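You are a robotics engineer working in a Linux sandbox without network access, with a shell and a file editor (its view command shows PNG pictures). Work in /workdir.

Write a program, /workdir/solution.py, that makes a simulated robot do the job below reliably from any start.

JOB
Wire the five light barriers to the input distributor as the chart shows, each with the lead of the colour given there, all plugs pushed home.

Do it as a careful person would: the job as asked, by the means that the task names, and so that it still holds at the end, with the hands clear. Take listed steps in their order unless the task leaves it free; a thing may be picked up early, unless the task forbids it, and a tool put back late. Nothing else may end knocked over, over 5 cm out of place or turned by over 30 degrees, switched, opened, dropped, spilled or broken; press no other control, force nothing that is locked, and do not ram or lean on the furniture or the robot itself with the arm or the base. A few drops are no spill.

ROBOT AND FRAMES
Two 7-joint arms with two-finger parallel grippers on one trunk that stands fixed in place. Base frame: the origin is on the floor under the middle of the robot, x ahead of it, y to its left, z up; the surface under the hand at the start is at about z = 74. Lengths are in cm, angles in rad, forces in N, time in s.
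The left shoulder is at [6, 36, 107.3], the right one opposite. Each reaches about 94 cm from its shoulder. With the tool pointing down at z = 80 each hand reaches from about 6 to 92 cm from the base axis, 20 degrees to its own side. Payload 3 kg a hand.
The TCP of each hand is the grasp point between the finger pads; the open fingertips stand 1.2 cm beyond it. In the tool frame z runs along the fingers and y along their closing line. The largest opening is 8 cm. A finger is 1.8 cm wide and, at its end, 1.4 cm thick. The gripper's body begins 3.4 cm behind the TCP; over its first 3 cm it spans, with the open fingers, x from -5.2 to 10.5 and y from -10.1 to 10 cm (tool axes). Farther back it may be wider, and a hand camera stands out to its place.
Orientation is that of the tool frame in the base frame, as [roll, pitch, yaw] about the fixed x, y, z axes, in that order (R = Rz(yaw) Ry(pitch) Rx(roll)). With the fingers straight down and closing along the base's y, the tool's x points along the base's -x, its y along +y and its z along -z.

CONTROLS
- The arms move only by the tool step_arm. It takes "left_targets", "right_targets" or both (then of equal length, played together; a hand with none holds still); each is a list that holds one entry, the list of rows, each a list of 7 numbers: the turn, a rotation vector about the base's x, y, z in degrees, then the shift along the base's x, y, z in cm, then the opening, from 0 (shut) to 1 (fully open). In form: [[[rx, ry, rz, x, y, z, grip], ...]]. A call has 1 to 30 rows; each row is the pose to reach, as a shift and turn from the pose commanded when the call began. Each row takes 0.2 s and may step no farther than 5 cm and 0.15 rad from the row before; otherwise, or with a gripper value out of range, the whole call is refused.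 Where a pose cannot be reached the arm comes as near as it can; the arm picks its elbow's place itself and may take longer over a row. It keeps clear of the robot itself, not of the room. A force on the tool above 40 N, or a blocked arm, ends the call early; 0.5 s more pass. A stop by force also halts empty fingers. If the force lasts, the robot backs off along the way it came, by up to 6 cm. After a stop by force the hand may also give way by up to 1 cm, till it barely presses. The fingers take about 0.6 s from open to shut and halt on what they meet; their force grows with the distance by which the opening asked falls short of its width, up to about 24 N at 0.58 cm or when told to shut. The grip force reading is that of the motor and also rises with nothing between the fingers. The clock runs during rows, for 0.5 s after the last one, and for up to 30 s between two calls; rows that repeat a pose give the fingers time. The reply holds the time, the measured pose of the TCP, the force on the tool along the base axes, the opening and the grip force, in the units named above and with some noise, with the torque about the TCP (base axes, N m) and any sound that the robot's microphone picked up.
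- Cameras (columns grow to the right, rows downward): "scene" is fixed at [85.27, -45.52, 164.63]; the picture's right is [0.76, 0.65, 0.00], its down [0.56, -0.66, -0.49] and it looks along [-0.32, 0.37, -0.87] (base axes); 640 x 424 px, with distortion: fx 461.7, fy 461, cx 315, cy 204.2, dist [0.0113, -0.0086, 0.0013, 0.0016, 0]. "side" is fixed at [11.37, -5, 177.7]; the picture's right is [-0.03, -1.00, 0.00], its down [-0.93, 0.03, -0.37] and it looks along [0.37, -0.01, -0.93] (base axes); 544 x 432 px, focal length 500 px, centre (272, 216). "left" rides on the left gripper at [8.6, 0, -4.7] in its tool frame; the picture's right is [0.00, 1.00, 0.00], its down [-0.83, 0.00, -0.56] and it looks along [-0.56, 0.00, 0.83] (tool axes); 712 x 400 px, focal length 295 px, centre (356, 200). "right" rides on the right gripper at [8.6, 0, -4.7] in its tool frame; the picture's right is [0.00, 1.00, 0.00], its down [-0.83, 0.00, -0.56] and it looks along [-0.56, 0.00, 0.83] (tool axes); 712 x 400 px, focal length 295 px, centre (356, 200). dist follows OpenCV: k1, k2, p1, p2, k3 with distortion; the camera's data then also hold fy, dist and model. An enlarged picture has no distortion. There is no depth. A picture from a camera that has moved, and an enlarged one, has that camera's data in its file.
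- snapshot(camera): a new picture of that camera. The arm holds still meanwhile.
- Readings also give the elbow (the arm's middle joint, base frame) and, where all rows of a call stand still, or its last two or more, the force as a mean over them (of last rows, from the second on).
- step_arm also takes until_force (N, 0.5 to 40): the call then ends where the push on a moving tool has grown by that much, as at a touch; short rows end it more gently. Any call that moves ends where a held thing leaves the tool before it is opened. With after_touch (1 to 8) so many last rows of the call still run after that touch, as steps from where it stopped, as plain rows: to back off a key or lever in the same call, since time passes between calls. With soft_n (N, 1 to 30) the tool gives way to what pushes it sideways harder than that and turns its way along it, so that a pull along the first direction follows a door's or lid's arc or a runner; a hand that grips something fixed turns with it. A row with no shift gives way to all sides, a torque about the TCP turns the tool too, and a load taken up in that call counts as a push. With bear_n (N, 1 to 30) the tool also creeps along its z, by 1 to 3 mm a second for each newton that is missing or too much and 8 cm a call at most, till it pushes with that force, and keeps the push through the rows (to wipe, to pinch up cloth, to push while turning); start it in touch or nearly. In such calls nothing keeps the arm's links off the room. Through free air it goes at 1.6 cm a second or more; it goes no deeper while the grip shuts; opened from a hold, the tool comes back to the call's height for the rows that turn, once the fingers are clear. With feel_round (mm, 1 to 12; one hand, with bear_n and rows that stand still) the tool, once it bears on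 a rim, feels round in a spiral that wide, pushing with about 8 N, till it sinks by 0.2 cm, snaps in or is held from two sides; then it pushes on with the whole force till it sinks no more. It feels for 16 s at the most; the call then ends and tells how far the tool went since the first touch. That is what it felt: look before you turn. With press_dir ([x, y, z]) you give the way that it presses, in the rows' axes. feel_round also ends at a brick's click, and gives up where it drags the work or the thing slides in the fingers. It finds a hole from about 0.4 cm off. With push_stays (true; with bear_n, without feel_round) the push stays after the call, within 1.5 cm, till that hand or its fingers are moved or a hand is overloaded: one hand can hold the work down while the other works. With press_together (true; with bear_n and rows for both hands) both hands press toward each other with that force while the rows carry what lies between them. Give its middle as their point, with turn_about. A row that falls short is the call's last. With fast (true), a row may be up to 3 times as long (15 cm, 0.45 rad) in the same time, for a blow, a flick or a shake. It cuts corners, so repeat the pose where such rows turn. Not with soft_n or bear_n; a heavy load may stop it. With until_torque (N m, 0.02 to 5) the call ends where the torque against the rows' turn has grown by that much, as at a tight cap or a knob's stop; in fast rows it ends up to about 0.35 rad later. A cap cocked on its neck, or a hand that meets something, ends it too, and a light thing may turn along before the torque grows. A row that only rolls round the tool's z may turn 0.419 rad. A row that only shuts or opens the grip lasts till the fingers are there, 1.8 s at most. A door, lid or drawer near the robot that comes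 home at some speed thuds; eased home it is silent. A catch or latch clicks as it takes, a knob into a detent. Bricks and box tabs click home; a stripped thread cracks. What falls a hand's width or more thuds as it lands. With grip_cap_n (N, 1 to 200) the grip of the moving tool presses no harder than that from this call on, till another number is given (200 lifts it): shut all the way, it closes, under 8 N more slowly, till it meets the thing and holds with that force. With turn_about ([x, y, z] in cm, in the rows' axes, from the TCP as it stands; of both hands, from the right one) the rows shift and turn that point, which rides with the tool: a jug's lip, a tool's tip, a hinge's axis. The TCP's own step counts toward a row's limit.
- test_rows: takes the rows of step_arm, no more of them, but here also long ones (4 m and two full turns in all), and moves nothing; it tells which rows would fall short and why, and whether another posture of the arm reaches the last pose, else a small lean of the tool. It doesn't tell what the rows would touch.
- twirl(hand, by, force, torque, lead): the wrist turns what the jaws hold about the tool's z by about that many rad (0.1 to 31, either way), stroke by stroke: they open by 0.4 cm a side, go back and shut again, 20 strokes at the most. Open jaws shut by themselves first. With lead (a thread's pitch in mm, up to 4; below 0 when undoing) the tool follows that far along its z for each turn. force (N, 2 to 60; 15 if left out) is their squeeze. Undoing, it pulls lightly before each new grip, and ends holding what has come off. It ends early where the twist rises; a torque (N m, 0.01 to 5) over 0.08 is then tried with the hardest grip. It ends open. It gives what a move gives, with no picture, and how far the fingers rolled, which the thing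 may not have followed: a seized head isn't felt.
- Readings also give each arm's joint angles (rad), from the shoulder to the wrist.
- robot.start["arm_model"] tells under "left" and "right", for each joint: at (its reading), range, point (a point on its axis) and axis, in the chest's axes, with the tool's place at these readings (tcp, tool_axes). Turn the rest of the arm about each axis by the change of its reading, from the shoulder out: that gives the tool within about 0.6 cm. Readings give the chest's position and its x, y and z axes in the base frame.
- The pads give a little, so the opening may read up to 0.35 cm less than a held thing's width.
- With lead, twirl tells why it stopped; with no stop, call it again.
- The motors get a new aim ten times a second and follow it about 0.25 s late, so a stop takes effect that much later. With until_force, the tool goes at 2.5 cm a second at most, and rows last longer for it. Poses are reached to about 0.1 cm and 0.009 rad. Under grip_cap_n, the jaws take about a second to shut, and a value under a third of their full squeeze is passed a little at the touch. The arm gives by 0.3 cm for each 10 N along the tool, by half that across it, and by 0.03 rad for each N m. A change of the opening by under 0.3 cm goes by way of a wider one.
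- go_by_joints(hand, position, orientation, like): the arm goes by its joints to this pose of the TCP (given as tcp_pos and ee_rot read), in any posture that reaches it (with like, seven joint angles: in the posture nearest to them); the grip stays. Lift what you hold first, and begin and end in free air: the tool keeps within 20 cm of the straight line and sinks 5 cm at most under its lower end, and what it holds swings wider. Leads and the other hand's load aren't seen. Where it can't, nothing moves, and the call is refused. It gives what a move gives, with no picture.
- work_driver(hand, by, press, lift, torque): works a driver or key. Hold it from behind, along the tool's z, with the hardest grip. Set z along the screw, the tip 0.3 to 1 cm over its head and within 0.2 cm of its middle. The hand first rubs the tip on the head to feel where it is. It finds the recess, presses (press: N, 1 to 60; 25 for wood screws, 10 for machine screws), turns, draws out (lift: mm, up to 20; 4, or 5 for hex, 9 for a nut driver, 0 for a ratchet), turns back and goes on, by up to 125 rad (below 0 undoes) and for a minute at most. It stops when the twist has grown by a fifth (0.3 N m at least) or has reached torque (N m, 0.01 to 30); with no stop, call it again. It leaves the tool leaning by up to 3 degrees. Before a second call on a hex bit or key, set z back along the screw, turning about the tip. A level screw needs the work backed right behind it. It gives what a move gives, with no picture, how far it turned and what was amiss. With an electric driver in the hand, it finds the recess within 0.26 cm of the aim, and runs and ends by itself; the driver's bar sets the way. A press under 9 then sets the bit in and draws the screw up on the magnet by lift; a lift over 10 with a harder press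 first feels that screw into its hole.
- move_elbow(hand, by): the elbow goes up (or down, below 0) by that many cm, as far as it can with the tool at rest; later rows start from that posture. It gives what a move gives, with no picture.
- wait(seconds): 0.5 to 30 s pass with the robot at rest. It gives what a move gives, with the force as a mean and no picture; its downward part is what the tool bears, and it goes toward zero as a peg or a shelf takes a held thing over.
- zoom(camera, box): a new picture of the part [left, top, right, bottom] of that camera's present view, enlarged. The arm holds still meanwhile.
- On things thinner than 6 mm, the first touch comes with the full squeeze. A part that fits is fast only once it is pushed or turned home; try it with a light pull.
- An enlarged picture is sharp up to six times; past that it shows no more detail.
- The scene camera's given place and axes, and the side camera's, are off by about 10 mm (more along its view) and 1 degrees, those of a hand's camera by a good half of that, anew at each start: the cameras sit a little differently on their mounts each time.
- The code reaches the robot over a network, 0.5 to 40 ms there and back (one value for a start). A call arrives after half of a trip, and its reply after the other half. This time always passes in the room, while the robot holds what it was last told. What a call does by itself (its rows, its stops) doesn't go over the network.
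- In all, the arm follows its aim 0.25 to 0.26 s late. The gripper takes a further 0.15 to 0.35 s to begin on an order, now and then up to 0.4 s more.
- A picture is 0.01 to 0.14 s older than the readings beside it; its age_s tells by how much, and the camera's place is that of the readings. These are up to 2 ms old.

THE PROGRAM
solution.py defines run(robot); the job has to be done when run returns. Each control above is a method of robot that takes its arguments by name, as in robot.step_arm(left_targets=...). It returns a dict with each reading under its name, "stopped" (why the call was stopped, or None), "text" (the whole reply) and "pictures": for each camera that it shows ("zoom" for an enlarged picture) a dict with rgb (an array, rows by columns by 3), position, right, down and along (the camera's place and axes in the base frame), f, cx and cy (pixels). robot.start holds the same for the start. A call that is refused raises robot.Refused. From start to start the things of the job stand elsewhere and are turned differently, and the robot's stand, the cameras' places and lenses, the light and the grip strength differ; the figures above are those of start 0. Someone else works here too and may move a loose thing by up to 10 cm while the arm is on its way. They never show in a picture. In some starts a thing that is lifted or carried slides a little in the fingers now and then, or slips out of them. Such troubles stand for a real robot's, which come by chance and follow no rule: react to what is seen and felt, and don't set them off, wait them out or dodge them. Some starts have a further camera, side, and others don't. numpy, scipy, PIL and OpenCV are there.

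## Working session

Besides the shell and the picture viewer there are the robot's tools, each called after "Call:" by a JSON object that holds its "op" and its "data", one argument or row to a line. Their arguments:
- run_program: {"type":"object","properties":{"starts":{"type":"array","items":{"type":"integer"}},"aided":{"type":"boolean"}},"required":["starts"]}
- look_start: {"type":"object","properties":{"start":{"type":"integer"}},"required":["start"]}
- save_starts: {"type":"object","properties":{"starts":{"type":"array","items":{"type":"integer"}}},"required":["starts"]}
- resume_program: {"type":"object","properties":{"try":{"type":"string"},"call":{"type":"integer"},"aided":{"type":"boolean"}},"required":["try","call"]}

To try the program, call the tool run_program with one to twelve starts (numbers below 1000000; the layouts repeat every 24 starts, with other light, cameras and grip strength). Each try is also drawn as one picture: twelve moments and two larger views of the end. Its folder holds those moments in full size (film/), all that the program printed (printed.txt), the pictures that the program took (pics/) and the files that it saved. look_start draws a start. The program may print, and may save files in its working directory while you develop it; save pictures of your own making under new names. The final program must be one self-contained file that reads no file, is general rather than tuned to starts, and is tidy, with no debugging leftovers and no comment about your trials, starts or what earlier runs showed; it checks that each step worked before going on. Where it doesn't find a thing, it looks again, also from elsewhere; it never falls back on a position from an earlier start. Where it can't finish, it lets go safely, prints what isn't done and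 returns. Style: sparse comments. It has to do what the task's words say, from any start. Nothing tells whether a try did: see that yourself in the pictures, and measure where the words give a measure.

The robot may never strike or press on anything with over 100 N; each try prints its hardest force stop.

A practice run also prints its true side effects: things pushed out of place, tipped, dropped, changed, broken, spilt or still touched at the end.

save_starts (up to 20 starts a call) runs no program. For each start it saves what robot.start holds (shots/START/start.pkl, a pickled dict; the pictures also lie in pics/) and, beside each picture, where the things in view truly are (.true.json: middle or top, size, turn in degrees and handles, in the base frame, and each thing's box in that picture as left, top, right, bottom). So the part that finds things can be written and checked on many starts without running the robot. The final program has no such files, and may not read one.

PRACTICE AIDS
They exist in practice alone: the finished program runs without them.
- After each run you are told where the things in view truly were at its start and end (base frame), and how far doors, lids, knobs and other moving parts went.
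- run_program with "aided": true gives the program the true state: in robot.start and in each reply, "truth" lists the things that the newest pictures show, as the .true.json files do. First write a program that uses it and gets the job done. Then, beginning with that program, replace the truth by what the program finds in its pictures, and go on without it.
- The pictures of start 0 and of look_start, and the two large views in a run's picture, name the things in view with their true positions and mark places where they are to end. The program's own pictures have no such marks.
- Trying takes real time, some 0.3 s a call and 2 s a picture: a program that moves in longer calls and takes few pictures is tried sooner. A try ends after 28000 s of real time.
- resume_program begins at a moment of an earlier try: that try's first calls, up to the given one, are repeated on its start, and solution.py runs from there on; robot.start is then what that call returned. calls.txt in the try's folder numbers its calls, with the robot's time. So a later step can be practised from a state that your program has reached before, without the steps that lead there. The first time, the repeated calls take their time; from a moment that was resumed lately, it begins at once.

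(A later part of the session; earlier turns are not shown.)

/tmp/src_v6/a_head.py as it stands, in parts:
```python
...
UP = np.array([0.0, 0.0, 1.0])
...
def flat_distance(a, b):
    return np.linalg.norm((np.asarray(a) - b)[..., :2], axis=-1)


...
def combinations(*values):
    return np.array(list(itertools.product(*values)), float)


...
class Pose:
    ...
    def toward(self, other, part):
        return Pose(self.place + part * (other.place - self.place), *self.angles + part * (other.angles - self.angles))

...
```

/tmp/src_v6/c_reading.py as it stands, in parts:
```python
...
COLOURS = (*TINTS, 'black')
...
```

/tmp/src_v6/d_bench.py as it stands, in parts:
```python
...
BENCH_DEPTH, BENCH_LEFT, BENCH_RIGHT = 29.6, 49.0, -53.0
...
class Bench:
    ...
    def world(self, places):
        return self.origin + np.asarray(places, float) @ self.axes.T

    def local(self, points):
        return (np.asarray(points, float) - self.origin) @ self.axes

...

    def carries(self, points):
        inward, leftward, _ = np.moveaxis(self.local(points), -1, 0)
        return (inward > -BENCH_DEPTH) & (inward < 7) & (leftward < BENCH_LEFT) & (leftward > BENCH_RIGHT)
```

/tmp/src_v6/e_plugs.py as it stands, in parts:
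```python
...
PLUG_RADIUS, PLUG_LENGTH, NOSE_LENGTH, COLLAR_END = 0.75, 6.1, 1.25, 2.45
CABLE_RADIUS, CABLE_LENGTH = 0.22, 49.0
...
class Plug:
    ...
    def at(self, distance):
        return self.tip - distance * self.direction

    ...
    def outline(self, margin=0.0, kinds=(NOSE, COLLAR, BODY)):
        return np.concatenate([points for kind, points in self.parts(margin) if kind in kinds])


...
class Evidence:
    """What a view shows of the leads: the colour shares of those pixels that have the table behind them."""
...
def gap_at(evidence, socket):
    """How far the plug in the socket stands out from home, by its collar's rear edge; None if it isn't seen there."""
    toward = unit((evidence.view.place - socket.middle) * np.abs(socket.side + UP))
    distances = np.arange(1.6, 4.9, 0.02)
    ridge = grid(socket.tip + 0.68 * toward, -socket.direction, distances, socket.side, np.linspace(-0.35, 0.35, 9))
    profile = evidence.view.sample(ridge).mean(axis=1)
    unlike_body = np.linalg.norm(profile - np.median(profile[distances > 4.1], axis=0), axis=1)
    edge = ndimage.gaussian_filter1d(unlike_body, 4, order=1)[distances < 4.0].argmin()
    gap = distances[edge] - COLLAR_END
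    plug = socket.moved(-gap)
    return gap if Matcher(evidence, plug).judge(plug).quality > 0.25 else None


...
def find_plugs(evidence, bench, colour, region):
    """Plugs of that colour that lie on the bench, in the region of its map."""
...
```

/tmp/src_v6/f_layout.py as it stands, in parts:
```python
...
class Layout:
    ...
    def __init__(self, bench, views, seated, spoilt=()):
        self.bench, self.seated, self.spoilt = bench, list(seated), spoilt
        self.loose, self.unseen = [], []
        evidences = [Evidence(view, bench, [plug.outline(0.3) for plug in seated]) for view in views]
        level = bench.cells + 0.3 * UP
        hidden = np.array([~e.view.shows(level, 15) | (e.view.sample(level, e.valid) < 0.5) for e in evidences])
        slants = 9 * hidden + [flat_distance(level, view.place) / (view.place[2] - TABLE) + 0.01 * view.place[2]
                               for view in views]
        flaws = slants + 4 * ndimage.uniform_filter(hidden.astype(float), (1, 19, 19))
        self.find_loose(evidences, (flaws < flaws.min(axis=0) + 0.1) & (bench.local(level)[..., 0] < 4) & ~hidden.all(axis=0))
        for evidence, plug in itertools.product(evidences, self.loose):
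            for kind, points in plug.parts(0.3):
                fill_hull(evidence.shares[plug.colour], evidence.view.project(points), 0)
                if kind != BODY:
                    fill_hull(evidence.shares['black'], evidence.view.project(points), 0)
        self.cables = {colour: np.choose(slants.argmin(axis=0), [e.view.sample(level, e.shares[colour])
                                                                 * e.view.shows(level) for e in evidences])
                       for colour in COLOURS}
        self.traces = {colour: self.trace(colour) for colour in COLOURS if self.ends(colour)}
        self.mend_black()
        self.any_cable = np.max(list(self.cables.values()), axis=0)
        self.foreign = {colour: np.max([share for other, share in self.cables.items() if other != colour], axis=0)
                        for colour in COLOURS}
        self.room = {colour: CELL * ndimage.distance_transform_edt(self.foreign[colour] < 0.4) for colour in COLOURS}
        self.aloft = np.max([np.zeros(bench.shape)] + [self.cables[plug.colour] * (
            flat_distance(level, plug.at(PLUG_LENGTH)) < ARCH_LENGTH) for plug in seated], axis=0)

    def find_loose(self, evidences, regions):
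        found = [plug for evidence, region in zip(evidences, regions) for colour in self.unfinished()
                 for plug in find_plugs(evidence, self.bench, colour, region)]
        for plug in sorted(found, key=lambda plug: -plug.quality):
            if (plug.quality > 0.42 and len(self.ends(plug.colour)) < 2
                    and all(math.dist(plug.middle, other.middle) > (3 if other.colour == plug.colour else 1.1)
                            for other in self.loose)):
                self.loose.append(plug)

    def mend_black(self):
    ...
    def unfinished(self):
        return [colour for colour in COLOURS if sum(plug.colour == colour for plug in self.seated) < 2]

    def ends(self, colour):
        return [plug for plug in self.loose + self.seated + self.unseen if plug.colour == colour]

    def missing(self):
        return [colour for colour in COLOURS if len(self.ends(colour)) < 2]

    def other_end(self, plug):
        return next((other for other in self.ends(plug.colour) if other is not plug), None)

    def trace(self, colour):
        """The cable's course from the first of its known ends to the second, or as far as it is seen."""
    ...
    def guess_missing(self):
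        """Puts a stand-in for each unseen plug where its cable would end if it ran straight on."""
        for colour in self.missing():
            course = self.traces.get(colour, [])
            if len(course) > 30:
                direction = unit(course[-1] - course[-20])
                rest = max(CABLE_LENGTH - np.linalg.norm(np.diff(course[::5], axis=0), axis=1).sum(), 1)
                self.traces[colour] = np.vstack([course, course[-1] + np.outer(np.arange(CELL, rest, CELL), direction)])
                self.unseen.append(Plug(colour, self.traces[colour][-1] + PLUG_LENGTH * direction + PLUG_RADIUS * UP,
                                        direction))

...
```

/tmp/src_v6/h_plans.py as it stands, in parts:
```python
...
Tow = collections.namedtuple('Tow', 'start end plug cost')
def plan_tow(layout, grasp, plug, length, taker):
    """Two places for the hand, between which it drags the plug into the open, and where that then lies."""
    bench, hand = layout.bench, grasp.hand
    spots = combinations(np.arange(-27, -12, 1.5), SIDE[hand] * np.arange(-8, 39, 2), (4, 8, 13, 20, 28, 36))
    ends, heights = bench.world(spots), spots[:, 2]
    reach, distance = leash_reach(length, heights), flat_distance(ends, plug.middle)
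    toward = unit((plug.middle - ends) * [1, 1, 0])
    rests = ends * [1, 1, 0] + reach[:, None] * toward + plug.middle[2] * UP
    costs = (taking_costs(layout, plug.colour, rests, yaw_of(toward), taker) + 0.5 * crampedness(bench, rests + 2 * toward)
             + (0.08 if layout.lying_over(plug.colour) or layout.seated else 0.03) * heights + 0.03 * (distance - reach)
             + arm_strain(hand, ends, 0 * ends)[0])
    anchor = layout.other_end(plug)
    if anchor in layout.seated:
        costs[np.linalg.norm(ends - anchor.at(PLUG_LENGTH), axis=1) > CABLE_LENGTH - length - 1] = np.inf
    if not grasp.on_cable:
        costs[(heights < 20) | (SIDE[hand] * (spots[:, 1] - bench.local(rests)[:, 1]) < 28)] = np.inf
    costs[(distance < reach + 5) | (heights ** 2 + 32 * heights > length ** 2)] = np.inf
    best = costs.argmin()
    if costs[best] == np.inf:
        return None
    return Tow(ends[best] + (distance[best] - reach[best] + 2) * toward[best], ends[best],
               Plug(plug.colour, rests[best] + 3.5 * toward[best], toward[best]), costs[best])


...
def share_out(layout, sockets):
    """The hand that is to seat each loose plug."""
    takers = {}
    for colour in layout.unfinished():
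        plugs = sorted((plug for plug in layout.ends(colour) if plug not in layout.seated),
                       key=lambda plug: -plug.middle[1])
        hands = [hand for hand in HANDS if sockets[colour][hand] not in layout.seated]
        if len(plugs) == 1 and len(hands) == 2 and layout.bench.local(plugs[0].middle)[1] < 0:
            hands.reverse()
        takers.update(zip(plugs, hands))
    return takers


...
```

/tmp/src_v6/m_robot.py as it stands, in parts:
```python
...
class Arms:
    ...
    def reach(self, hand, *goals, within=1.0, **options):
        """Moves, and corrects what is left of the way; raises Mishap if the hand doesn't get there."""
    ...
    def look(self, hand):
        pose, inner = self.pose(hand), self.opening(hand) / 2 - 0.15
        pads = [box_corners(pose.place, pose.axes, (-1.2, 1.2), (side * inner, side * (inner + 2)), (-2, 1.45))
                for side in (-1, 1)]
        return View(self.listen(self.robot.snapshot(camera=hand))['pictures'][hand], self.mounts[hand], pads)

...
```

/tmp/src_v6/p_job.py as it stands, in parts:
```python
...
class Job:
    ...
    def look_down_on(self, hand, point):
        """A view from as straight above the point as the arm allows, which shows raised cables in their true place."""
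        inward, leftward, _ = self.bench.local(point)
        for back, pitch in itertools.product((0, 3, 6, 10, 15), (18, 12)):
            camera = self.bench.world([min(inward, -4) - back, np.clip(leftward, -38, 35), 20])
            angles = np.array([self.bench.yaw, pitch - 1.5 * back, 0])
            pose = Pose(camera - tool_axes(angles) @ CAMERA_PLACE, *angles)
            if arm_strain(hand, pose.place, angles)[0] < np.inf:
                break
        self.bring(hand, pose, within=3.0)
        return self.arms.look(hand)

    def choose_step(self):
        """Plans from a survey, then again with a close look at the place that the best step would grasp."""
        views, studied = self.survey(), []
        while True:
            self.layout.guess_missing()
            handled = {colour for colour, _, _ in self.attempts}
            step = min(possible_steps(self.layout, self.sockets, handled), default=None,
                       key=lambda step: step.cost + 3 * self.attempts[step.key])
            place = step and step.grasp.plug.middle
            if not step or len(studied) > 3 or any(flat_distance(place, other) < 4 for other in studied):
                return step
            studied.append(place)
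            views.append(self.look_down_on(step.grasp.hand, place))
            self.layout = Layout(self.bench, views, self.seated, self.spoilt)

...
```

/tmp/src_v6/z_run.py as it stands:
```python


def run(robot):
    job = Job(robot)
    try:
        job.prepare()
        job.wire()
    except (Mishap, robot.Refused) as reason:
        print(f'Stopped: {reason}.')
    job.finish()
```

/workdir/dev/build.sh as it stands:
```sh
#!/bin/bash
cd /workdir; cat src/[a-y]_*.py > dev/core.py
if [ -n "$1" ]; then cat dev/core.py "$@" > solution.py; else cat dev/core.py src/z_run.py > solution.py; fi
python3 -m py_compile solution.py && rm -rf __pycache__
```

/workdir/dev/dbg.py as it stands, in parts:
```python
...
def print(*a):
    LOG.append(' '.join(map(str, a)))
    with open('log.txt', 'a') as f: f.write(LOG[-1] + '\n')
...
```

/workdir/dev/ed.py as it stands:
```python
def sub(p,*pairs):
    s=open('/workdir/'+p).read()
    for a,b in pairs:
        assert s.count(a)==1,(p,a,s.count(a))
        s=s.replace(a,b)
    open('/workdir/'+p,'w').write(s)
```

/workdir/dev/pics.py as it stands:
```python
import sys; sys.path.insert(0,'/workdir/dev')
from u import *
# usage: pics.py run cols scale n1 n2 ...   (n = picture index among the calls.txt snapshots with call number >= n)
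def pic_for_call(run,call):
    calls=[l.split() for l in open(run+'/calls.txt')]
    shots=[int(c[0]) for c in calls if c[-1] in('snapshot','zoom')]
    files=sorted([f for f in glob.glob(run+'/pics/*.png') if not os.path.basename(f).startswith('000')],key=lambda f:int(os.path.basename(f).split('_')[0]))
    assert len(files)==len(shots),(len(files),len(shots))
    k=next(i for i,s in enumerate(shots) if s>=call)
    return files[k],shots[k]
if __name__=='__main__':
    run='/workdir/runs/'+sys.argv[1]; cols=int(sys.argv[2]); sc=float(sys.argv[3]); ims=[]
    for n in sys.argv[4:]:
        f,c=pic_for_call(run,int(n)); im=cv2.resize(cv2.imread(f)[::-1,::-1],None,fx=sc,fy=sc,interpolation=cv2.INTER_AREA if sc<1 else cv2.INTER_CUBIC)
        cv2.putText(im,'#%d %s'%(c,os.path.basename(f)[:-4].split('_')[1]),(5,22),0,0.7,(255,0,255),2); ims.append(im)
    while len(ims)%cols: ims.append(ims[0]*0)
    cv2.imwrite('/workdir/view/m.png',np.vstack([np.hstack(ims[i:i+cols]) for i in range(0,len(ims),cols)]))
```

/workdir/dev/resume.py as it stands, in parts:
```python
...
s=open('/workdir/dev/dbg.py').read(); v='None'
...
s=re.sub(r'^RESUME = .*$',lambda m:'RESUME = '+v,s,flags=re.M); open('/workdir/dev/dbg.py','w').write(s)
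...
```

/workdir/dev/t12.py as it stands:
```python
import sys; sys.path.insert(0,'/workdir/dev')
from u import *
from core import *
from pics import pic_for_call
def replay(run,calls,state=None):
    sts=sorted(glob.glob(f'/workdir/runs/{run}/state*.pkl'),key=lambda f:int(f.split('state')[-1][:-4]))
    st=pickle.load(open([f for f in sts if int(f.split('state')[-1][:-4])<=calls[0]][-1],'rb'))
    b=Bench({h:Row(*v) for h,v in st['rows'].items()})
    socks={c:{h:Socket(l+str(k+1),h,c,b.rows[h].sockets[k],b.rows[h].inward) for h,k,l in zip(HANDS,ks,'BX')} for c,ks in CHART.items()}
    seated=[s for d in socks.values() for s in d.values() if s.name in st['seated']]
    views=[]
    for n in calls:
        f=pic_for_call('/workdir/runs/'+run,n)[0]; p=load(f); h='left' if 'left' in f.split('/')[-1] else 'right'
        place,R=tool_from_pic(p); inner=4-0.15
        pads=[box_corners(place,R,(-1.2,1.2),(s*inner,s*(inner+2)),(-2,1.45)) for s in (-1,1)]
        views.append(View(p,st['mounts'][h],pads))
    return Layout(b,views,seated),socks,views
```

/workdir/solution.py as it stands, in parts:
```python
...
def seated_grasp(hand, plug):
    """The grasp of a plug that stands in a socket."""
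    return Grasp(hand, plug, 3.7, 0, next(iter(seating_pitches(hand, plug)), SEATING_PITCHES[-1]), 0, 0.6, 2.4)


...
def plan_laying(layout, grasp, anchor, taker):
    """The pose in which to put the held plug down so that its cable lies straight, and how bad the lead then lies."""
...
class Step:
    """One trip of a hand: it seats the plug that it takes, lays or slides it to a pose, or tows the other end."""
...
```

View /workdir/view/m.png

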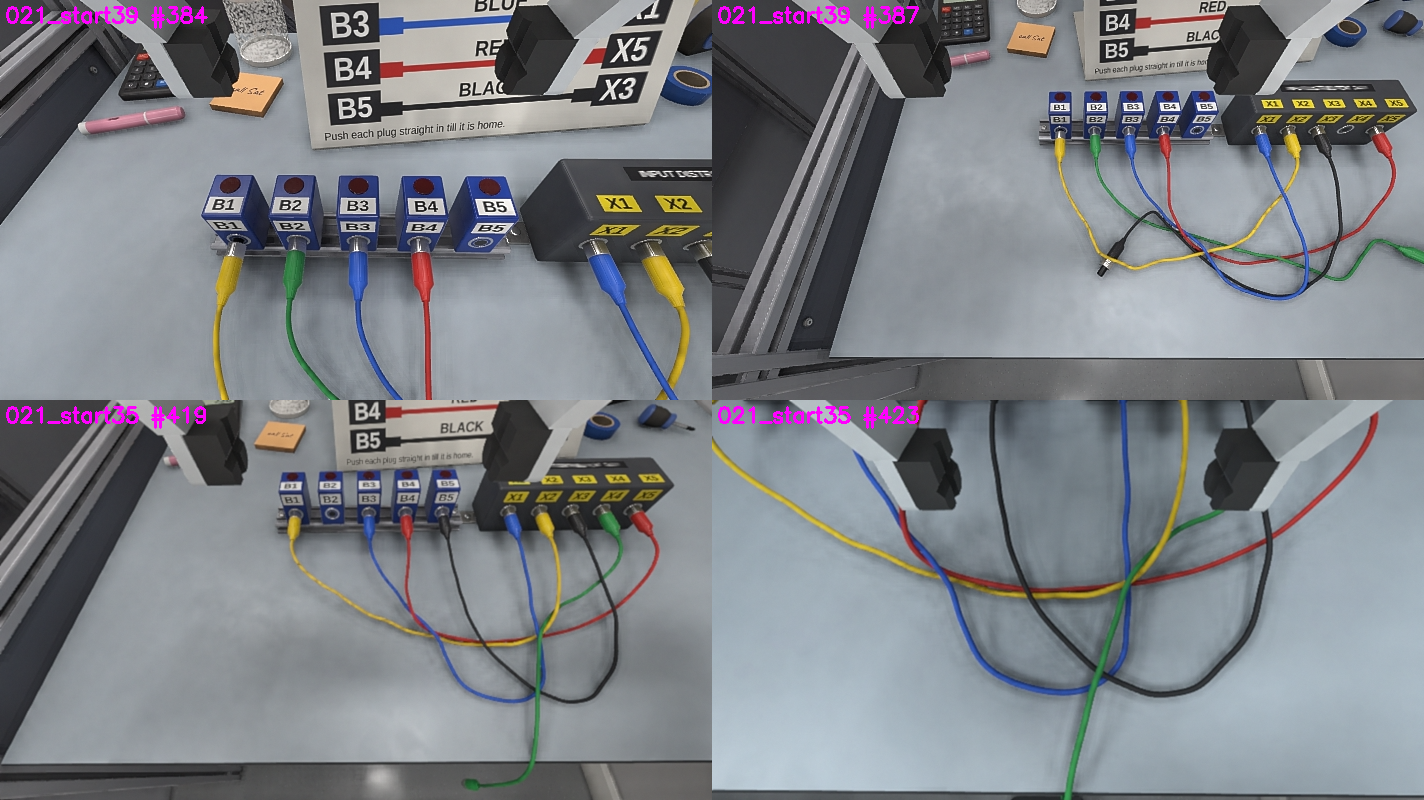

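```bash
cd /workdir && sed -n 30,60p runs/021_start35/log.txt | cut -c1-230; grep -c . runs/021_start35/log.txt; grep -h -o "gre(-2[7-9][^)]*)\|[a-z][a-z][a-z](-2[89][^)]*)\|[a-z][a-z][a-z](-3[0-9][^)]*)" runs/01[6-9]*/log.txt | sort | uniq -c | sort -rn | head -20; grep -l MISSING runs/0*/log.txt | tr '\n' ' '
```

```text
   close #212 (-25.6 -25.4 0.8) from (-24.9 -25.0 19.7)
STEP 13.5 blue/right/seat X1 (-25.6 -25.4 0.8) s3.4 k0 p0 r0 d0.68 c0.2
   push #227 True sank 0.97 off [-0.18 -0.    0.1 ] w 1.37 pitch 0.0
SURVEY #232 t=432 bla(-18,-28,-88|0.79) bla(-21,25,97|0.78) blu(-25,28,82|0.80) gre(-23,20,89|0.76) red(-16,25,95|0.78) red(-13,-28,-88|0.76) yel(-22,-21,-102|0.82) yel(-11,32,77|0.76) 
   close #235 (-25.1 28.1 0.8) from (-25.5 28.1 19.9)
STEP 11.5 blue/left/seat B3 (-25.0 28.1 0.8) s3.7 k0 p0 r0 d0.68 c0.0
   push #251 True sank 1.32 off [-0.02  0.05 -0.09] w 1.35 pitch 0.0
SURVEY #256 t=486 bla(-18,-28,-88|0.80) bla(-21,25,97|0.79) gre(-23,20,90|0.75) red(-16,25,94|0.77) red(-13,-28,-88|0.75) yel(-22,-21,-102|0.83) yel(-11,32,77|0.75) 
   close #259 (-15.8 25.1 0.8) from (-16.2 25.3 20.1)
STEP 15.1 red/left/seat B4 (-15.8 25.1 0.8) s3.7 k0 p0 r0 d0.68 c0.0
   push #275 True sank 1.05 off [-0.08  0.07 -0.05] w 1.38 pitch 0.0
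SURVEY #280 t=538 bla(-20,25,97|0.80) bla(-18,-28,-89|0.78) gre(-23,20,90|0.77) red(-14,-29,-96|0.76) yel(-22,-21,-101|0.82) yel(-11,32,77|0.76) 
   close #283 (-13.6 -29.5 0.8) from (-12.9 -29.0 19.7)
STEP 12.0 red/right/seat X5 (-13.5 -29.4 0.8) s3.7 k0 p0 r0 d0.68 c0.0
   push #295 True sank 1.16 off [-0.17 -0.08  0.13] w 1.37 pitch 0.0
SURVEY #300 t=583 bla(-18,-28,-88|0.79) bla(-21,25,97|0.78) gre(-23,20,88|0.76) yel(-22,-21,-102|0.83) yel(-11,32,77|0.74) 
   close #303 (-21.9 -20.7 0.8) from (-21.2 -20.2 19.8)
STEP 18.3 yellow/right/seat X2 (-21.9 -20.6 0.8) s3.7 k0 p0 r0 d0.68 c0.3
   push #315 True sank 1.17 off [-0.14  0.02  0.15] w 1.39 pitch 0.0
SURVEY #320 t=630 bla(-18,-28,-88|0.79) bla(-21,25,96|0.72) gre(-23,22,79|0.79) yel(-11,30,74|0.75) 
   close #323 (-11.5 29.6 0.8) from (-11.9 29.6 20.0)
STEP 13.8 yellow/left/seat B1 (-11.5 29.5 0.8) s3.7 k0 p0 r0 d0.68 c0.0
   push #339 True sank 1.29 off [-0.12  0.08 -0.15] w 1.35 pitch 0.0
SURVEY #344 t=676 bla(-18,-28,-88|0.78) bla(-21,25,97|0.74) gre(-23,23,87|0.78) 
   close #347 (-18.0 -28.1 0.8) from (-17.3 -27.7 19.7)
STEP 24.8 black/right/seat X3 (-17.9 -28.2 0.8) s3.7 k0 p0 r0 d0.68 c0.0
   push #360 True sank 1.08 off [-0.1  -0.05 -0.01] w 1.38 pitch 0.0
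SURVEY #365 t=724 bla(-21,24,97|0.68) gre(-23,23,87|0.79) 
   close #368 (-20.6 23.7 0.8) from (-20.8 23.7 20.1)
STEP 10.0 black/left/lay  (-20.5 23.7 0.8) s1.1 k-40 p0 r0 d0.68 c6.4 to (-18.2 25.9 1.5) 95
SURVEY #393 t=774 bla(-17,24,90|0.79) MISSING ['green']
123
      1 gre(-27,-21,-105|0.83)
runs/017_start31/log.txt runs/018_start34/log.txt runs/018_start37/log.txt runs/018_start38/log.txt runs/021_start35/log.txt runs/021_start45/log.txt 
```

```bash
cd /workdir && sed -n '/ 368:/,/ 393:/p' /dev/null; awk -F: '$1>=365 && $1<=393' runs/021_start35/calls.txt | cut -c1-100 | head -40; python3 dev/pics.py 021_start35 2 1.0 364 368 371 386; grep -h MISSING runs/017_start31/log.txt runs/018_start3[478]/log.txt | cut -c1-250
```

```text
37 46.4 s snapshot
38 47.6 s step_arm
39 48.4 s step_arm
365 724.0 s snapshot
366 729.3 s step_arm
367 730.0 s step_arm
368 730.0 s snapshot
369 736.6 s step_arm
370 737.3 s step_arm
371 737.3 s snapshot
372 738.5 s step_arm
373 739.3 s step_arm
374 740.0 s step_arm
375 740.8 s step_arm
376 743.5 s step_arm
377 745.1 s step_arm
378 749.1 s step_arm
379 751.7 s step_arm
380 755.3 s step_arm
381 756.0 s step_arm
382 758.8 s step_arm
383 759.9 s step_arm
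384 761.4 s step_arm
385 765.2 s step_arm
386 765.2 s snapshot
387 765.3 s snapshot
388 769.0 s step_arm
389 769.0 s snapshot
390 769.1 s snapshot
391 774.5 s step_arm
392 774.5 s snapshot
SURVEY #63 t=74 bla(-21,28,90|0.75) blu(-11,-20,-67|0.84) blu(-25,32,98|0.81) gre(-17,-31,-108|0.83) gre(-5,21,70|0.77) red(-7,-39,-93|0.82) red(-2,14,76|0.80) yel(-19,-20,-90|0.88) yel(-17,33,89|0.84) MISSING ['black']
SURVEY #64 t=79 bla(-24,26,94|0.73) bla(-20,-27,-86|0.68) blu(-24,-18,-94|0.87) blu(-20,35,86|0.85) gre(-10,-38,-92|0.83) red(-13,-25,-110|0.83) red(-13,27,96|0.81) yel(-16,-31,-89|0.86) yel(-17,23,90|0.82) MISSING ['green']
SURVEY #62 t=78 bla(-20,30,92|0.72) blu(-23,-20,-90|0.87) blu(-24,34,90|0.81) gre(-0,31,90|0.81) gre(-9,-20,-97|0.79) red(-5,-35,-91|0.83) red(-5,18,90|0.81) yel(-15,-19,-102|0.87) yel(-14,34,91|0.85) MISSING ['black']
SURVEY #158 t=250 bla(-19,-25,-97|0.68) blu(-18,33,84|0.87) blu(-23,-20,-97|0.87) gre(-8,19,32|0.83) gre(-7,-20,-43|0.80) red(-19,1,-63|0.83) red(-15,30,148|0.82) yel(-26,-25,-94|0.86) yel(-22,28,87|0.85) MISSING ['black']
```

View /workdir/view/m.png

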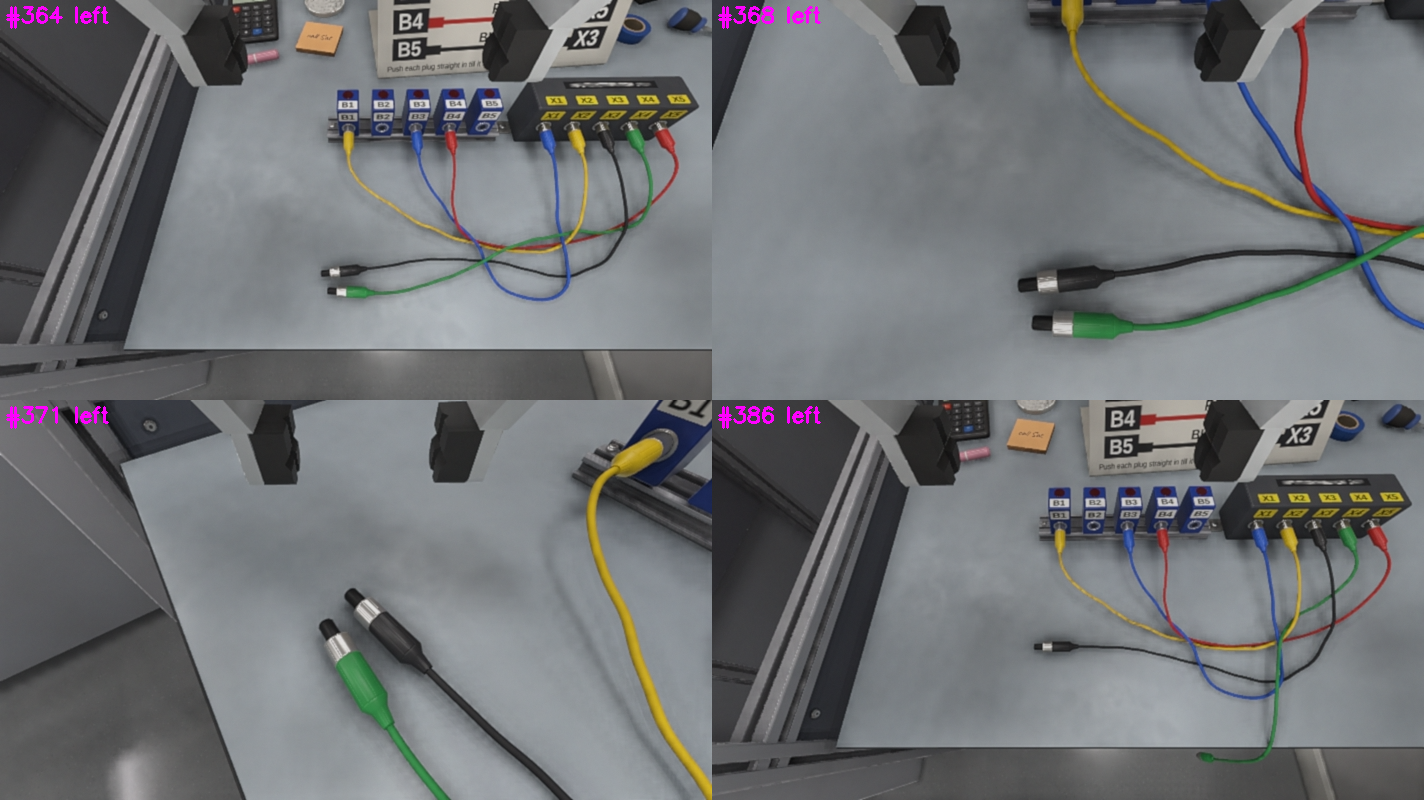

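```bash
cd /workdir/dev && python3 - <<'E'
from ed import sub
sub('src/e_plugs.py',("    gap = distances[edge] - COLLAR_END\n","    gap = abs(distances[edge] - COLLAR_END)\n"))
sub('src/h_plans.py',
("""    anchor = layout.other_end(plug)
    if anchor in layout.seated:
        costs[np.linalg.norm(ends - anchor.at(PLUG_LENGTH), axis=1) > CABLE_LENGTH - length - 1] = np.inf
    if not grasp.on_cable:
""","""    if not grasp.on_cable:
"""),
("""    costs[(distance < reach + 5) | (heights ** 2 + 32 * heights > length ** 2)] = np.inf
""","""    costs[tethered(ends) | (distance < reach + 5) | (heights ** 2 + 32 * heights > length ** 2)] = np.inf
"""),
("""    return Tow(ends[best] + (distance[best] - reach[best] + 2) * toward[best], ends[best],
               Plug(plug.colour, rests[best] + 3.5 * toward[best], toward[best]), costs[best])
""","""    way = ends[best] + np.outer(np.linspace(distance[best] - reach[best] + 2, 0, 20), toward[best])
    start = way[np.argmin(tethered(way) | (bench.local(way)[:, 0] < -BENCH_DEPTH))]
    return Tow(start, ends[best], Plug(plug.colour, rests[best] + 3.5 * toward[best], toward[best]), costs[best])
"""),
("""    bench, hand = layout.bench, grasp.hand
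    spots = combinations(np.arange(-27, -12, 1.5)""","""    def tethered(places):
        return anchor in layout.seated and np.linalg.norm(places - anchor.at(PLUG_LENGTH), axis=1) > slack

    bench, hand, anchor, slack = layout.bench, grasp.hand, layout.other_end(plug), CABLE_LENGTH - length - 1
    spots = combinations(np.arange(-27, -12, 1.5)"""))
E
cat > t22.py <<'E'
from t12 import *
for run,calls in (('021_start45',[431,432,434,435,437,438]),('021_start35',[413,414,416,417,419,420]),('021_start35',[640,641,643,644,646,647]),('018_start34',[57,58,60,61,63,64])):
    L,socks,V=replay(run,calls,None) if run[:3]=='021' else (None,None,None)
    if L is None: continue
    for c in COLOURS:
        t=cv2.blur(L.cables[c].astype(np.float32),(7,7)); k=np.unravel_index(t.argmax(),t.shape)
        print(run,c,c in L.missing(),'%.2f'%t.max(),L.bench.local(L.bench.cells[k]).round(1))
    ev=[Evidence(v,L.bench,[p.outline(0.3) for p in L.seated]) for v in V]
    for e in ev: print([( '%.2f'%p.quality,L.bench.local(p.middle).round(1)[:2].tolist(),round(p.yaw)) for p in find_plugs(e,L.bench,'green',np.ones(L.bench.shape,bool))])
E
cd .. && dev/build.sh dev/dbg.py && cd dev && python3 t22.py
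```

```text
021_start45 red False 0.35 [-7.4 11.6  0. ]
021_start45 yellow False 0.48 [-11.4  -6.    0. ]
021_start45 green True 0.36 [-14.8  15.2   0. ]
021_start45 blue False 0.47 [-10.8  14.    0. ]
021_start45 black False 0.79 [-13.4  15.6   0. ]
[]
[]
[]
[]
[('0.38', [-11.4, 14.1], 142)]
[]
021_start35 red False 0.40 [-17.2   3.2   0. ]
021_start35 yellow False 0.46 [-15.2  -6.6   0. ]
021_start35 green True 0.35 [-22.6  -2.8   0. ]
021_start35 blue False 0.37 [-22.4   3.6   0. ]
021_start35 black False 0.88 [-1.8 -9.6  0. ]
[]
[]
[]
[]
[]
[]
021_start35 red False 0.40 [-13.    2.6   0. ]
021_start35 yellow False 0.49 [-12.4  -1.4   0. ]
021_start35 green True 1.00 [-16.8 -45.    0. ]
021_start35 blue False 0.42 [-14.    4.8   0. ]
021_start35 black False 0.76 [-1.6 -9.8  0. ]
[]
[('0.32', [-19.9, -33.5], 91), ('-0.02', [-3.6, -51.6], -49), ('0.18', [-2.1, -52.1], -25)]
[]
[('0.42', [-4.2, -15.8], -48), ('0.26', [4.5, -27.4], 109), ('0.36', [-17.0, -44.1], 107)]
[]
[('0.21', [0.1, -42.2], -25), ('0.35', [-21.6, -26.2], 170), ('0.27', [-19.2, -27.8], -61)]
```

```bash
cd /workdir && python3 dev/pics.py 021_start35 3 0.7 620 634 638 641 644 647; awk '$1>=618 && $1<=641' runs/021_start35/calls.txt | tr '\n' ';'; sed -n 104,107p runs/021_start35/log.txt
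```

```text
618 1163.5 s snapshot;619 1169.8 s step_arm;620 1170.5 s step_arm;621 1171.6 s step_arm;622 1172.4 s step_arm;623 1175.1 s step_arm;624 1176.5 s step_arm;625 1177.2 s step_arm;626 1178.5 s step_arm;627 1182.8 s step_arm;628 1183.7 s step_arm;629 1184.5 s step_arm;630 1186.6 s step_arm;631 1190.3 s step_arm;632 1191.0 s step_arm;633 1193.8 s step_arm;634 1194.9 s step_arm;635 1196.6 s step_arm;636 1199.2 s step_arm;637 1199.2 s snapshot;638 1199.3 s snapshot;639 1201.9 s step_arm;640 1201.9 s snapshot;641 1202.0 s snapshot;   #624 r ['until_force'] [46.95, -8.89, 75.25] [0.9, 0.4, 0.2] 4.4 in row 3 (right hand): the force on the tool changed by as much as  []
   #627 r ['until_force'] [47.09, -8.96, 83.47] [2.4, -1.1, -1.2] 0.26 in row 5 (right hand): the force on the tool changed by as much as  []
Trying again: stopped in row 5 (right hand): the force on the tool changed by as much as was asked; the commanded pose now lies on the row's line, as far along as the tool got.
GAPS #638 B1 0.01 B3 -0.01 B4 0.01 B5 0.03 X2 -0.01 X4 -0.01 X1 -0.01 X5 -0.01 X3 -0.03 | least q 0.34
```

View /workdir/view/m.png

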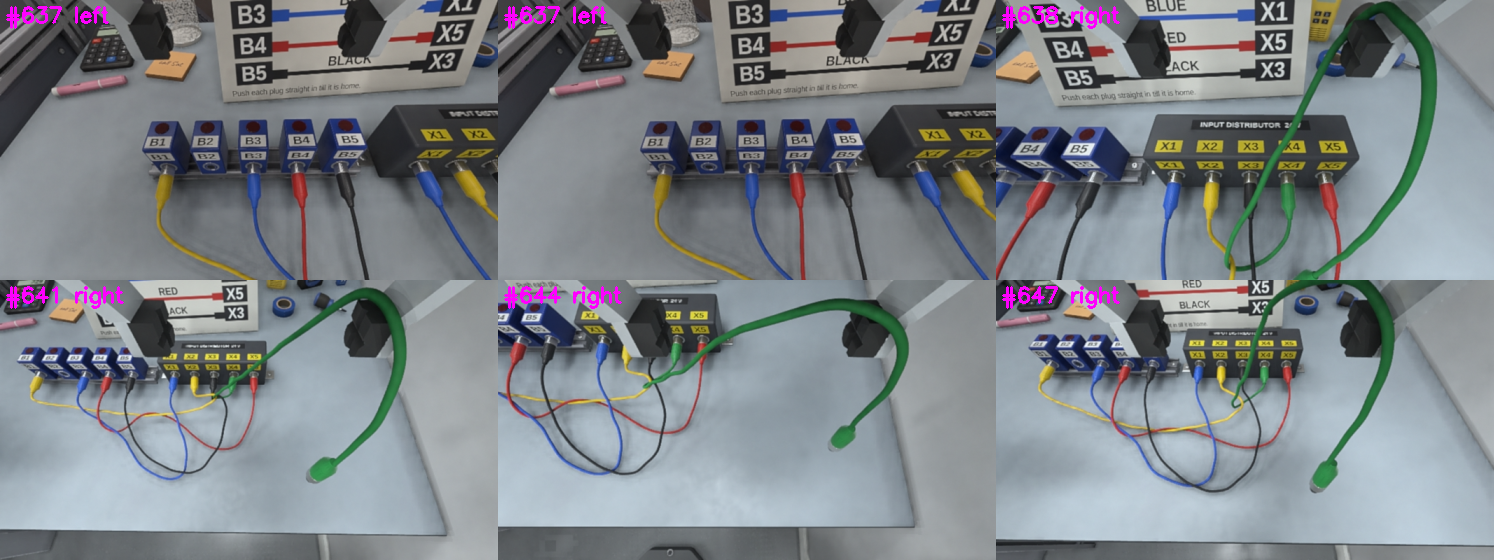

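```bash
cd /workdir/dev && python3 - <<'E'
from ed import sub
sub('src/f_layout.py',
("""        evidences = [Evidence(view, bench, [plug.outline(0.3) for plug in seated]) for view in views]
        level = bench.cells + 0.3 * UP
""","""        evidences = self.evidences = [Evidence(view, bench, [plug.outline(0.3) for plug in seated]) for view in views]
        level = bench.cells + 0.3 * UP
"""),
("""        self.find_loose(evidences, (flaws < flaws.min(axis=0) + 0.1) & (bench.local(level)[..., 0] < 4) & ~hidden.all(axis=0))
""","""        self.area = (bench.local(level)[..., 0] < 4) & ~hidden.all(axis=0)
        self.find_loose((flaws < flaws.min(axis=0) + 0.1) & self.area)
"""),
("""    def find_loose(self, evidences, regions):
        found = [plug for evidence, region in zip(evidences, regions) for colour in self.unfinished()
                 for plug in find_plugs(evidence, self.bench, colour, region)]
        for plug in sorted(found, key=lambda plug: -plug.quality):
            if (plug.quality > 0.42 and len(self.ends(plug.colour)) < 2
                    and all(math.dist(plug.middle, other.middle) > (3 if other.colour == plug.colour else 1.1)
                            for other in self.loose)):
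                self.loose.append(plug)
""","""    def candidates(self, regions, quality):
        \"\"\"Plugs not yet known that the views show, each in its region, with that quality or better; best first.\"\"\"
        found = [plug for evidence, region in zip(self.evidences, regions) for colour in self.missing()
                 for plug in find_plugs(evidence, self.bench, colour, region)]
        for plug in sorted(found, key=lambda plug: -plug.quality):
            if (plug.quality > quality and plug.colour in self.missing()
                    and all(math.dist(plug.middle, other.middle) > (3 if other.colour == plug.colour else 1.1)
                            for other in self.loose + self.unseen)):
                yield plug
"""),
("""        self.find_loose((flaws < flaws.min(axis=0) + 0.1) & self.area)
""","""        for plug in self.candidates((flaws < flaws.min(axis=0) + 0.1) & self.area, 0.42):
            self.loose.append(plug)
"""),
("""        \"\"\"Puts a stand-in for each unseen plug where its cable would end if it ran straight on.\"\"\"
""","""        \"\"\"Puts a stand-in for each unseen plug: where a view hints at it, else where its cable, running on, would end.\"\"\"
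        for plug in self.candidates(itertools.repeat(self.area), 0.3):
            self.unseen.append(plug)
            self.traces[plug.colour] = self.trace(plug.colour)
"""))
sub('src/p_job.py',
("""self.bench.world([min(inward, -4) - back,""","""self.bench.world([np.clip(inward, -27, -4) - back,"""),
("""        \"\"\"Plans from a survey, then again with a close look at the place that the best step would grasp.\"\"\"
""","""        \"\"\"Plans from a survey, then again with close looks at unseen plugs and at what the best step would grasp.\"\"\"
"""),
("""            place = step and step.grasp.plug.middle
            if not step or len(studied) > 3 or any(flat_distance(place, other) < 4 for other in studied):
                return step
            studied.append(place)
            views.append(self.look_down_on(step.grasp.hand, place))
""","""            looks = [(step.grasp.hand, step.grasp.plug.middle)] if step else []
            looks += [(self.bench.hand_for(plug.middle), plug.middle) for plug in self.layout.unseen]
            looks = [look for look in looks if all(flat_distance(look[1], place) > 4 for place in studied)]
            if not looks or len(studied) > 5:
                return step
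            studied.append(looks[0][1])
            views.append(self.look_down_on(*looks[0]))
"""))
sub('src/d_bench.py',
("""    def carries(self, points):""","""    def hand_for(self, point):
        return 'left' if self.local(point)[1] > 0 else 'right'

    def carries(self, points):"""))
sub('src/h_plans.py',("        if len(plugs) == 1 and len(hands) == 2 and layout.bench.local(plugs[0].middle)[1] < 0:\n            hands.reverse()\n","        if len(plugs) == 1 and len(hands) == 2:\n            hands = [layout.bench.hand_for(plugs[0].middle)]\n"))
E
cd .. && dev/build.sh dev/dbg.py && cd dev && python3 t21.py 021_start45 431 432 434 435 437 438; echo; python3 t21.py 021_start35 413 414 416 417 419 420 423; echo;  python3 t21.py 019_start41 57 58; grep -n "def describe" -A6 u.py
```

```text
36.6 blue/left/lay (-2 14 4) s3.7 k0 p0 r0 d0.60 c0.0 to (-16 32 1) 92
37.2 black/left/lay (-2 4 4) s3.7 k0 p0 r0 d0.60 c0.0 to (-16 23 1) 92
40.7 red/left/lay (-2 9 4) s3.7 k0 p0 r0 d0.60 c0.0 to (-18 16 1) 95

19.8 green/right/pull (-24 -3 0) s0.0 k180 p0 r0 d1.03 c0.5 tow (-28 -11 8)>(-13 -20 8) rest (-30 -9 1)
20.4 green/left/pull (-24 -3 0) s0.0 k180 p0 r0 d1.03 c0.5 tow (-26 -4 8)>(-13 -8 8) rest (-33 -2 1)

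8.0 red/left/spread (-12 20 1) s3.5 k0 p0 r0 d0.96 c1.6 tow (-17 5 20)>(-20 12 20) rest (-7 -31 1)
12.6 red/left/pull (-9 -9 0) s0.0 k50 p0 r0 d1.03 c2.6 tow (-11 -16 4)>(-14 -8 4) rest (-7 -30 1)
14.5 blue/left/seat (-23 37 1) s3.4 k0 p0 r0 d0.68 c0.2
15.9 blue/right/seat (-26 -16 1) s3.7 k0 p0 r0 d0.68 c0.5
16.2 green/right/seat (-22 -18 1) s3.7 k-20 p0 r0 d0.68 c5.8
19.9 green/left/seat (-21 32 1) s3.7 k0 p0 r0 d0.96 c1.4
20.7 yellow/right/seat (-18 -21 1) s3.7 k0 p0 r0 d0.68 c0.0
22.6 red/left/seat (-12 20 1) s3.7 k0 p0 r0 d0.96 c1.5
25.2 black/right/pull (-15 -15 0) s0.0 k0 p0 r0 d1.03 c0.2 tow (-20 -22 4)>(-22 -16 4) rest (-16 -31 1)
25.7 black/right/pull (-15 -17 0) s0.0 k0 p0 r0 d1.03 c1.0 tow (-24 -10 4)>(-25 -20 4) rest (-20 11 1)
25.8 black/left/lay (-19 18 1) s3.5 k0 p0 r0 d0.96 c11.5 to (-17 22 2) 91
26.7 black/left/pull (-16 -9 0) s0.0 k25 p0 r0 d1.03 c3.1 tow (-14 -15 4)>(-14 -8 4) rest (-14 -30 1)
26.9 black/left/pull (-15 -4 0) s0.0 k180 p0 r0 d1.03 c3.4 tow (-21 2 4)>(-22 -8 4) rest (-20 10 1)
28.2 yellow/left/seat (-12 32 1) s3.7 k0 p0 r0 d0.68 c0.0
61:def describe(L,st):
62-    g=st.grasp; b=L.bench; f=lambda p:'(%.0f %.0f %.0f)'%tuple(b.local(p))
63-    return '%.1f %s %s s%.1f k%.0f p%.0f r%.0f d%.2f c%.1f'%(st.cost,'/'.join(st.key),f(g.plug.middle),g.along,g.skew,g.pitch,g.roll,g.depth,g.cost)+(' tow %s>%s rest %s'%(f(st.tow[0]),f(st.tow[1]),f(st.tow[2].middle)) if st.tow else '')+(' to %s %.0f'%(f(st.pose.place),st.pose.angles[0]) if st.pose else '')
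```

```bash
cd /workdir && ls runs/021_start45/*.pkl | tail -12; cat dev/resume.py; python3 dev/resume.py 021_start45 429; grep -n "^RESUME" solution.py | cut -c1-150
```

```text
runs/021_start45/state385.pkl
runs/021_start45/state401.pkl
runs/021_start45/state404.pkl
runs/021_start45/state429.pkl
runs/021_start45/state438.pkl
runs/021_start45/state441.pkl
runs/021_start45/state450.pkl
runs/021_start45/state454.pkl
runs/021_start45/state463.pkl
runs/021_start45/state466.pkl
runs/021_start45/state475.pkl
runs/021_start45/track.pkl
# usage: resume.py run call  (or none) -> sets RESUME in dbg.py and builds
import sys,re,pickle,os
s=open('/workdir/dev/dbg.py').read(); v='None'
if len(sys.argv)>2:
    st=pickle.load(open('/workdir/runs/%s/state%03d.pkl'%(sys.argv[1],int(sys.argv[2])),'rb'))
    v=repr(dict(rows={h:([float(x) for x in r[0]],float(r[1]),float(r[2])) for h,r in st['rows'].items()},mounts={h:m.tolist() for h,m in st['mounts'].items()},seated=st['seated'],calls=st['calls']))
s=re.sub(r'^RESUME = .*$',lambda m:'RESUME = '+v,s,flags=re.M); open('/workdir/dev/dbg.py','w').write(s)
os.system('cd /workdir; dev/build.sh dev/dbg.py')
1725:RESUME = {'rows': {'left': ([69.98603496630805, 13.91862698387817, 78.17603314245946], -0.22931973953641363, 5.006961655401332), 'right': ([69.97
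```

Call:
{"op": "resume_program", "data": {
  "try": "021_start45",
  "call": 429
}}

```text
start 45: the program ran to its end; ended at 944 s after 48 calls; force stops 0; side effects: none; picture: runs/022_start45/film.png
truly, at the start (base frame, cm): yellow lead middle [55.0, 6.6, 74.3]; yellow plug middle [56.6, 34.2, 74.7], turned -4.0 degrees; yellow plug middle [53.1, -21.0, 74.7], turned 176.0 degrees; green lead middle [64.7, 4.0, 74.4]; green plug middle [65.9, 31.5, 74.7], turned -1.0 degrees; green plug middle [63.1, -23.5, 74.7], turned 177.0 degrees; blue lead middle [46.4, 11.3, 74.3]; blue plug middle [48.5, 38.8, 74.7], turned -5.0 degrees; blue plug middle [43.8, -16.3, 74.7], turned 175.0 degrees; red lead middle [65.1, -6.8, 74.3]; red plug middle [64.5, 20.7, 74.7], turned 1.0 degrees; red plug middle [64.5, -34.5, 74.7], turned 179.0 degrees; black lead middle [49.1, -7.6, 74.3]; black plug middle [45.8, 19.9, 74.7], turned 7.0 degrees; black plug middle [51.3, -35.2, 74.7], turned -176.0 degrees; sticky notes middle [94.5, 30.0, 74.5], turned -102.0 degrees
truly, at the end (base frame, cm): yellow lead middle [56.5, 6.7, 75.8]; yellow plug middle [68.6, 24.0, 78.1], turned -84.0 degrees; yellow plug middle [68.6, -9.3, 78.2], turned -85.0 degrees; green lead middle [58.5, 1.3, 75.9]; green plug middle [68.6, 19.0, 78.2], turned 90.0 degrees; green plug middle [68.6, -17.6, 78.2], turned -89.0 degrees; blue lead middle [54.3, 3.9, 76.0]; blue plug middle [68.6, 14.0, 78.2], turned 90.0 degrees; blue plug middle [68.6, -5.1, 78.2], turned -93.0 degrees; red lead middle [56.0, -6.8, 75.8]; red plug middle [68.6, 9.0, 78.2], turned -89.0 degrees; red plug middle [68.6, -21.8, 78.3], turned -83.0 degrees; black lead middle [54.2, -4.7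, 76.2]; black plug middle [68.6, 4.0, 78.2], turned -89.0 degrees; black plug middle [68.6, -13.5, 78.2], turned -89.0 degrees
green>lay | seats 1 pushes 1 leant 0
All ten plugs are home.
```

```bash
cd /workdir && python3 dev/resume.py && cat > dev/unplug.py <<'E'

_Dbg = Dbg
class Dbg(_Dbg):
    done = ()
    def choose_step(self):
        st = super().choose_step()
        for n, hand in ((6, 'left'), (9, 'right')):
            if len(self.seated) == n and n not in self.done:
                self.done += (n,)
                L = self.layout
                socket = [s for s in self.seated if s.hand == hand and L.other_end(s) in L.seated][-1 if n == 6 else 0]
                g = seated_grasp(hand, socket)
                print('FORCED UNPLUG', socket.name)
                return Step(0, g, pose=plan_laying(L, g, L.other_end(socket), hand)[0])
        return st
E
dev/build.sh dev/dbg.py dev/unplug.py; grep -n "^RESUME" solution.py
```

```text
1725:RESUME = None
```

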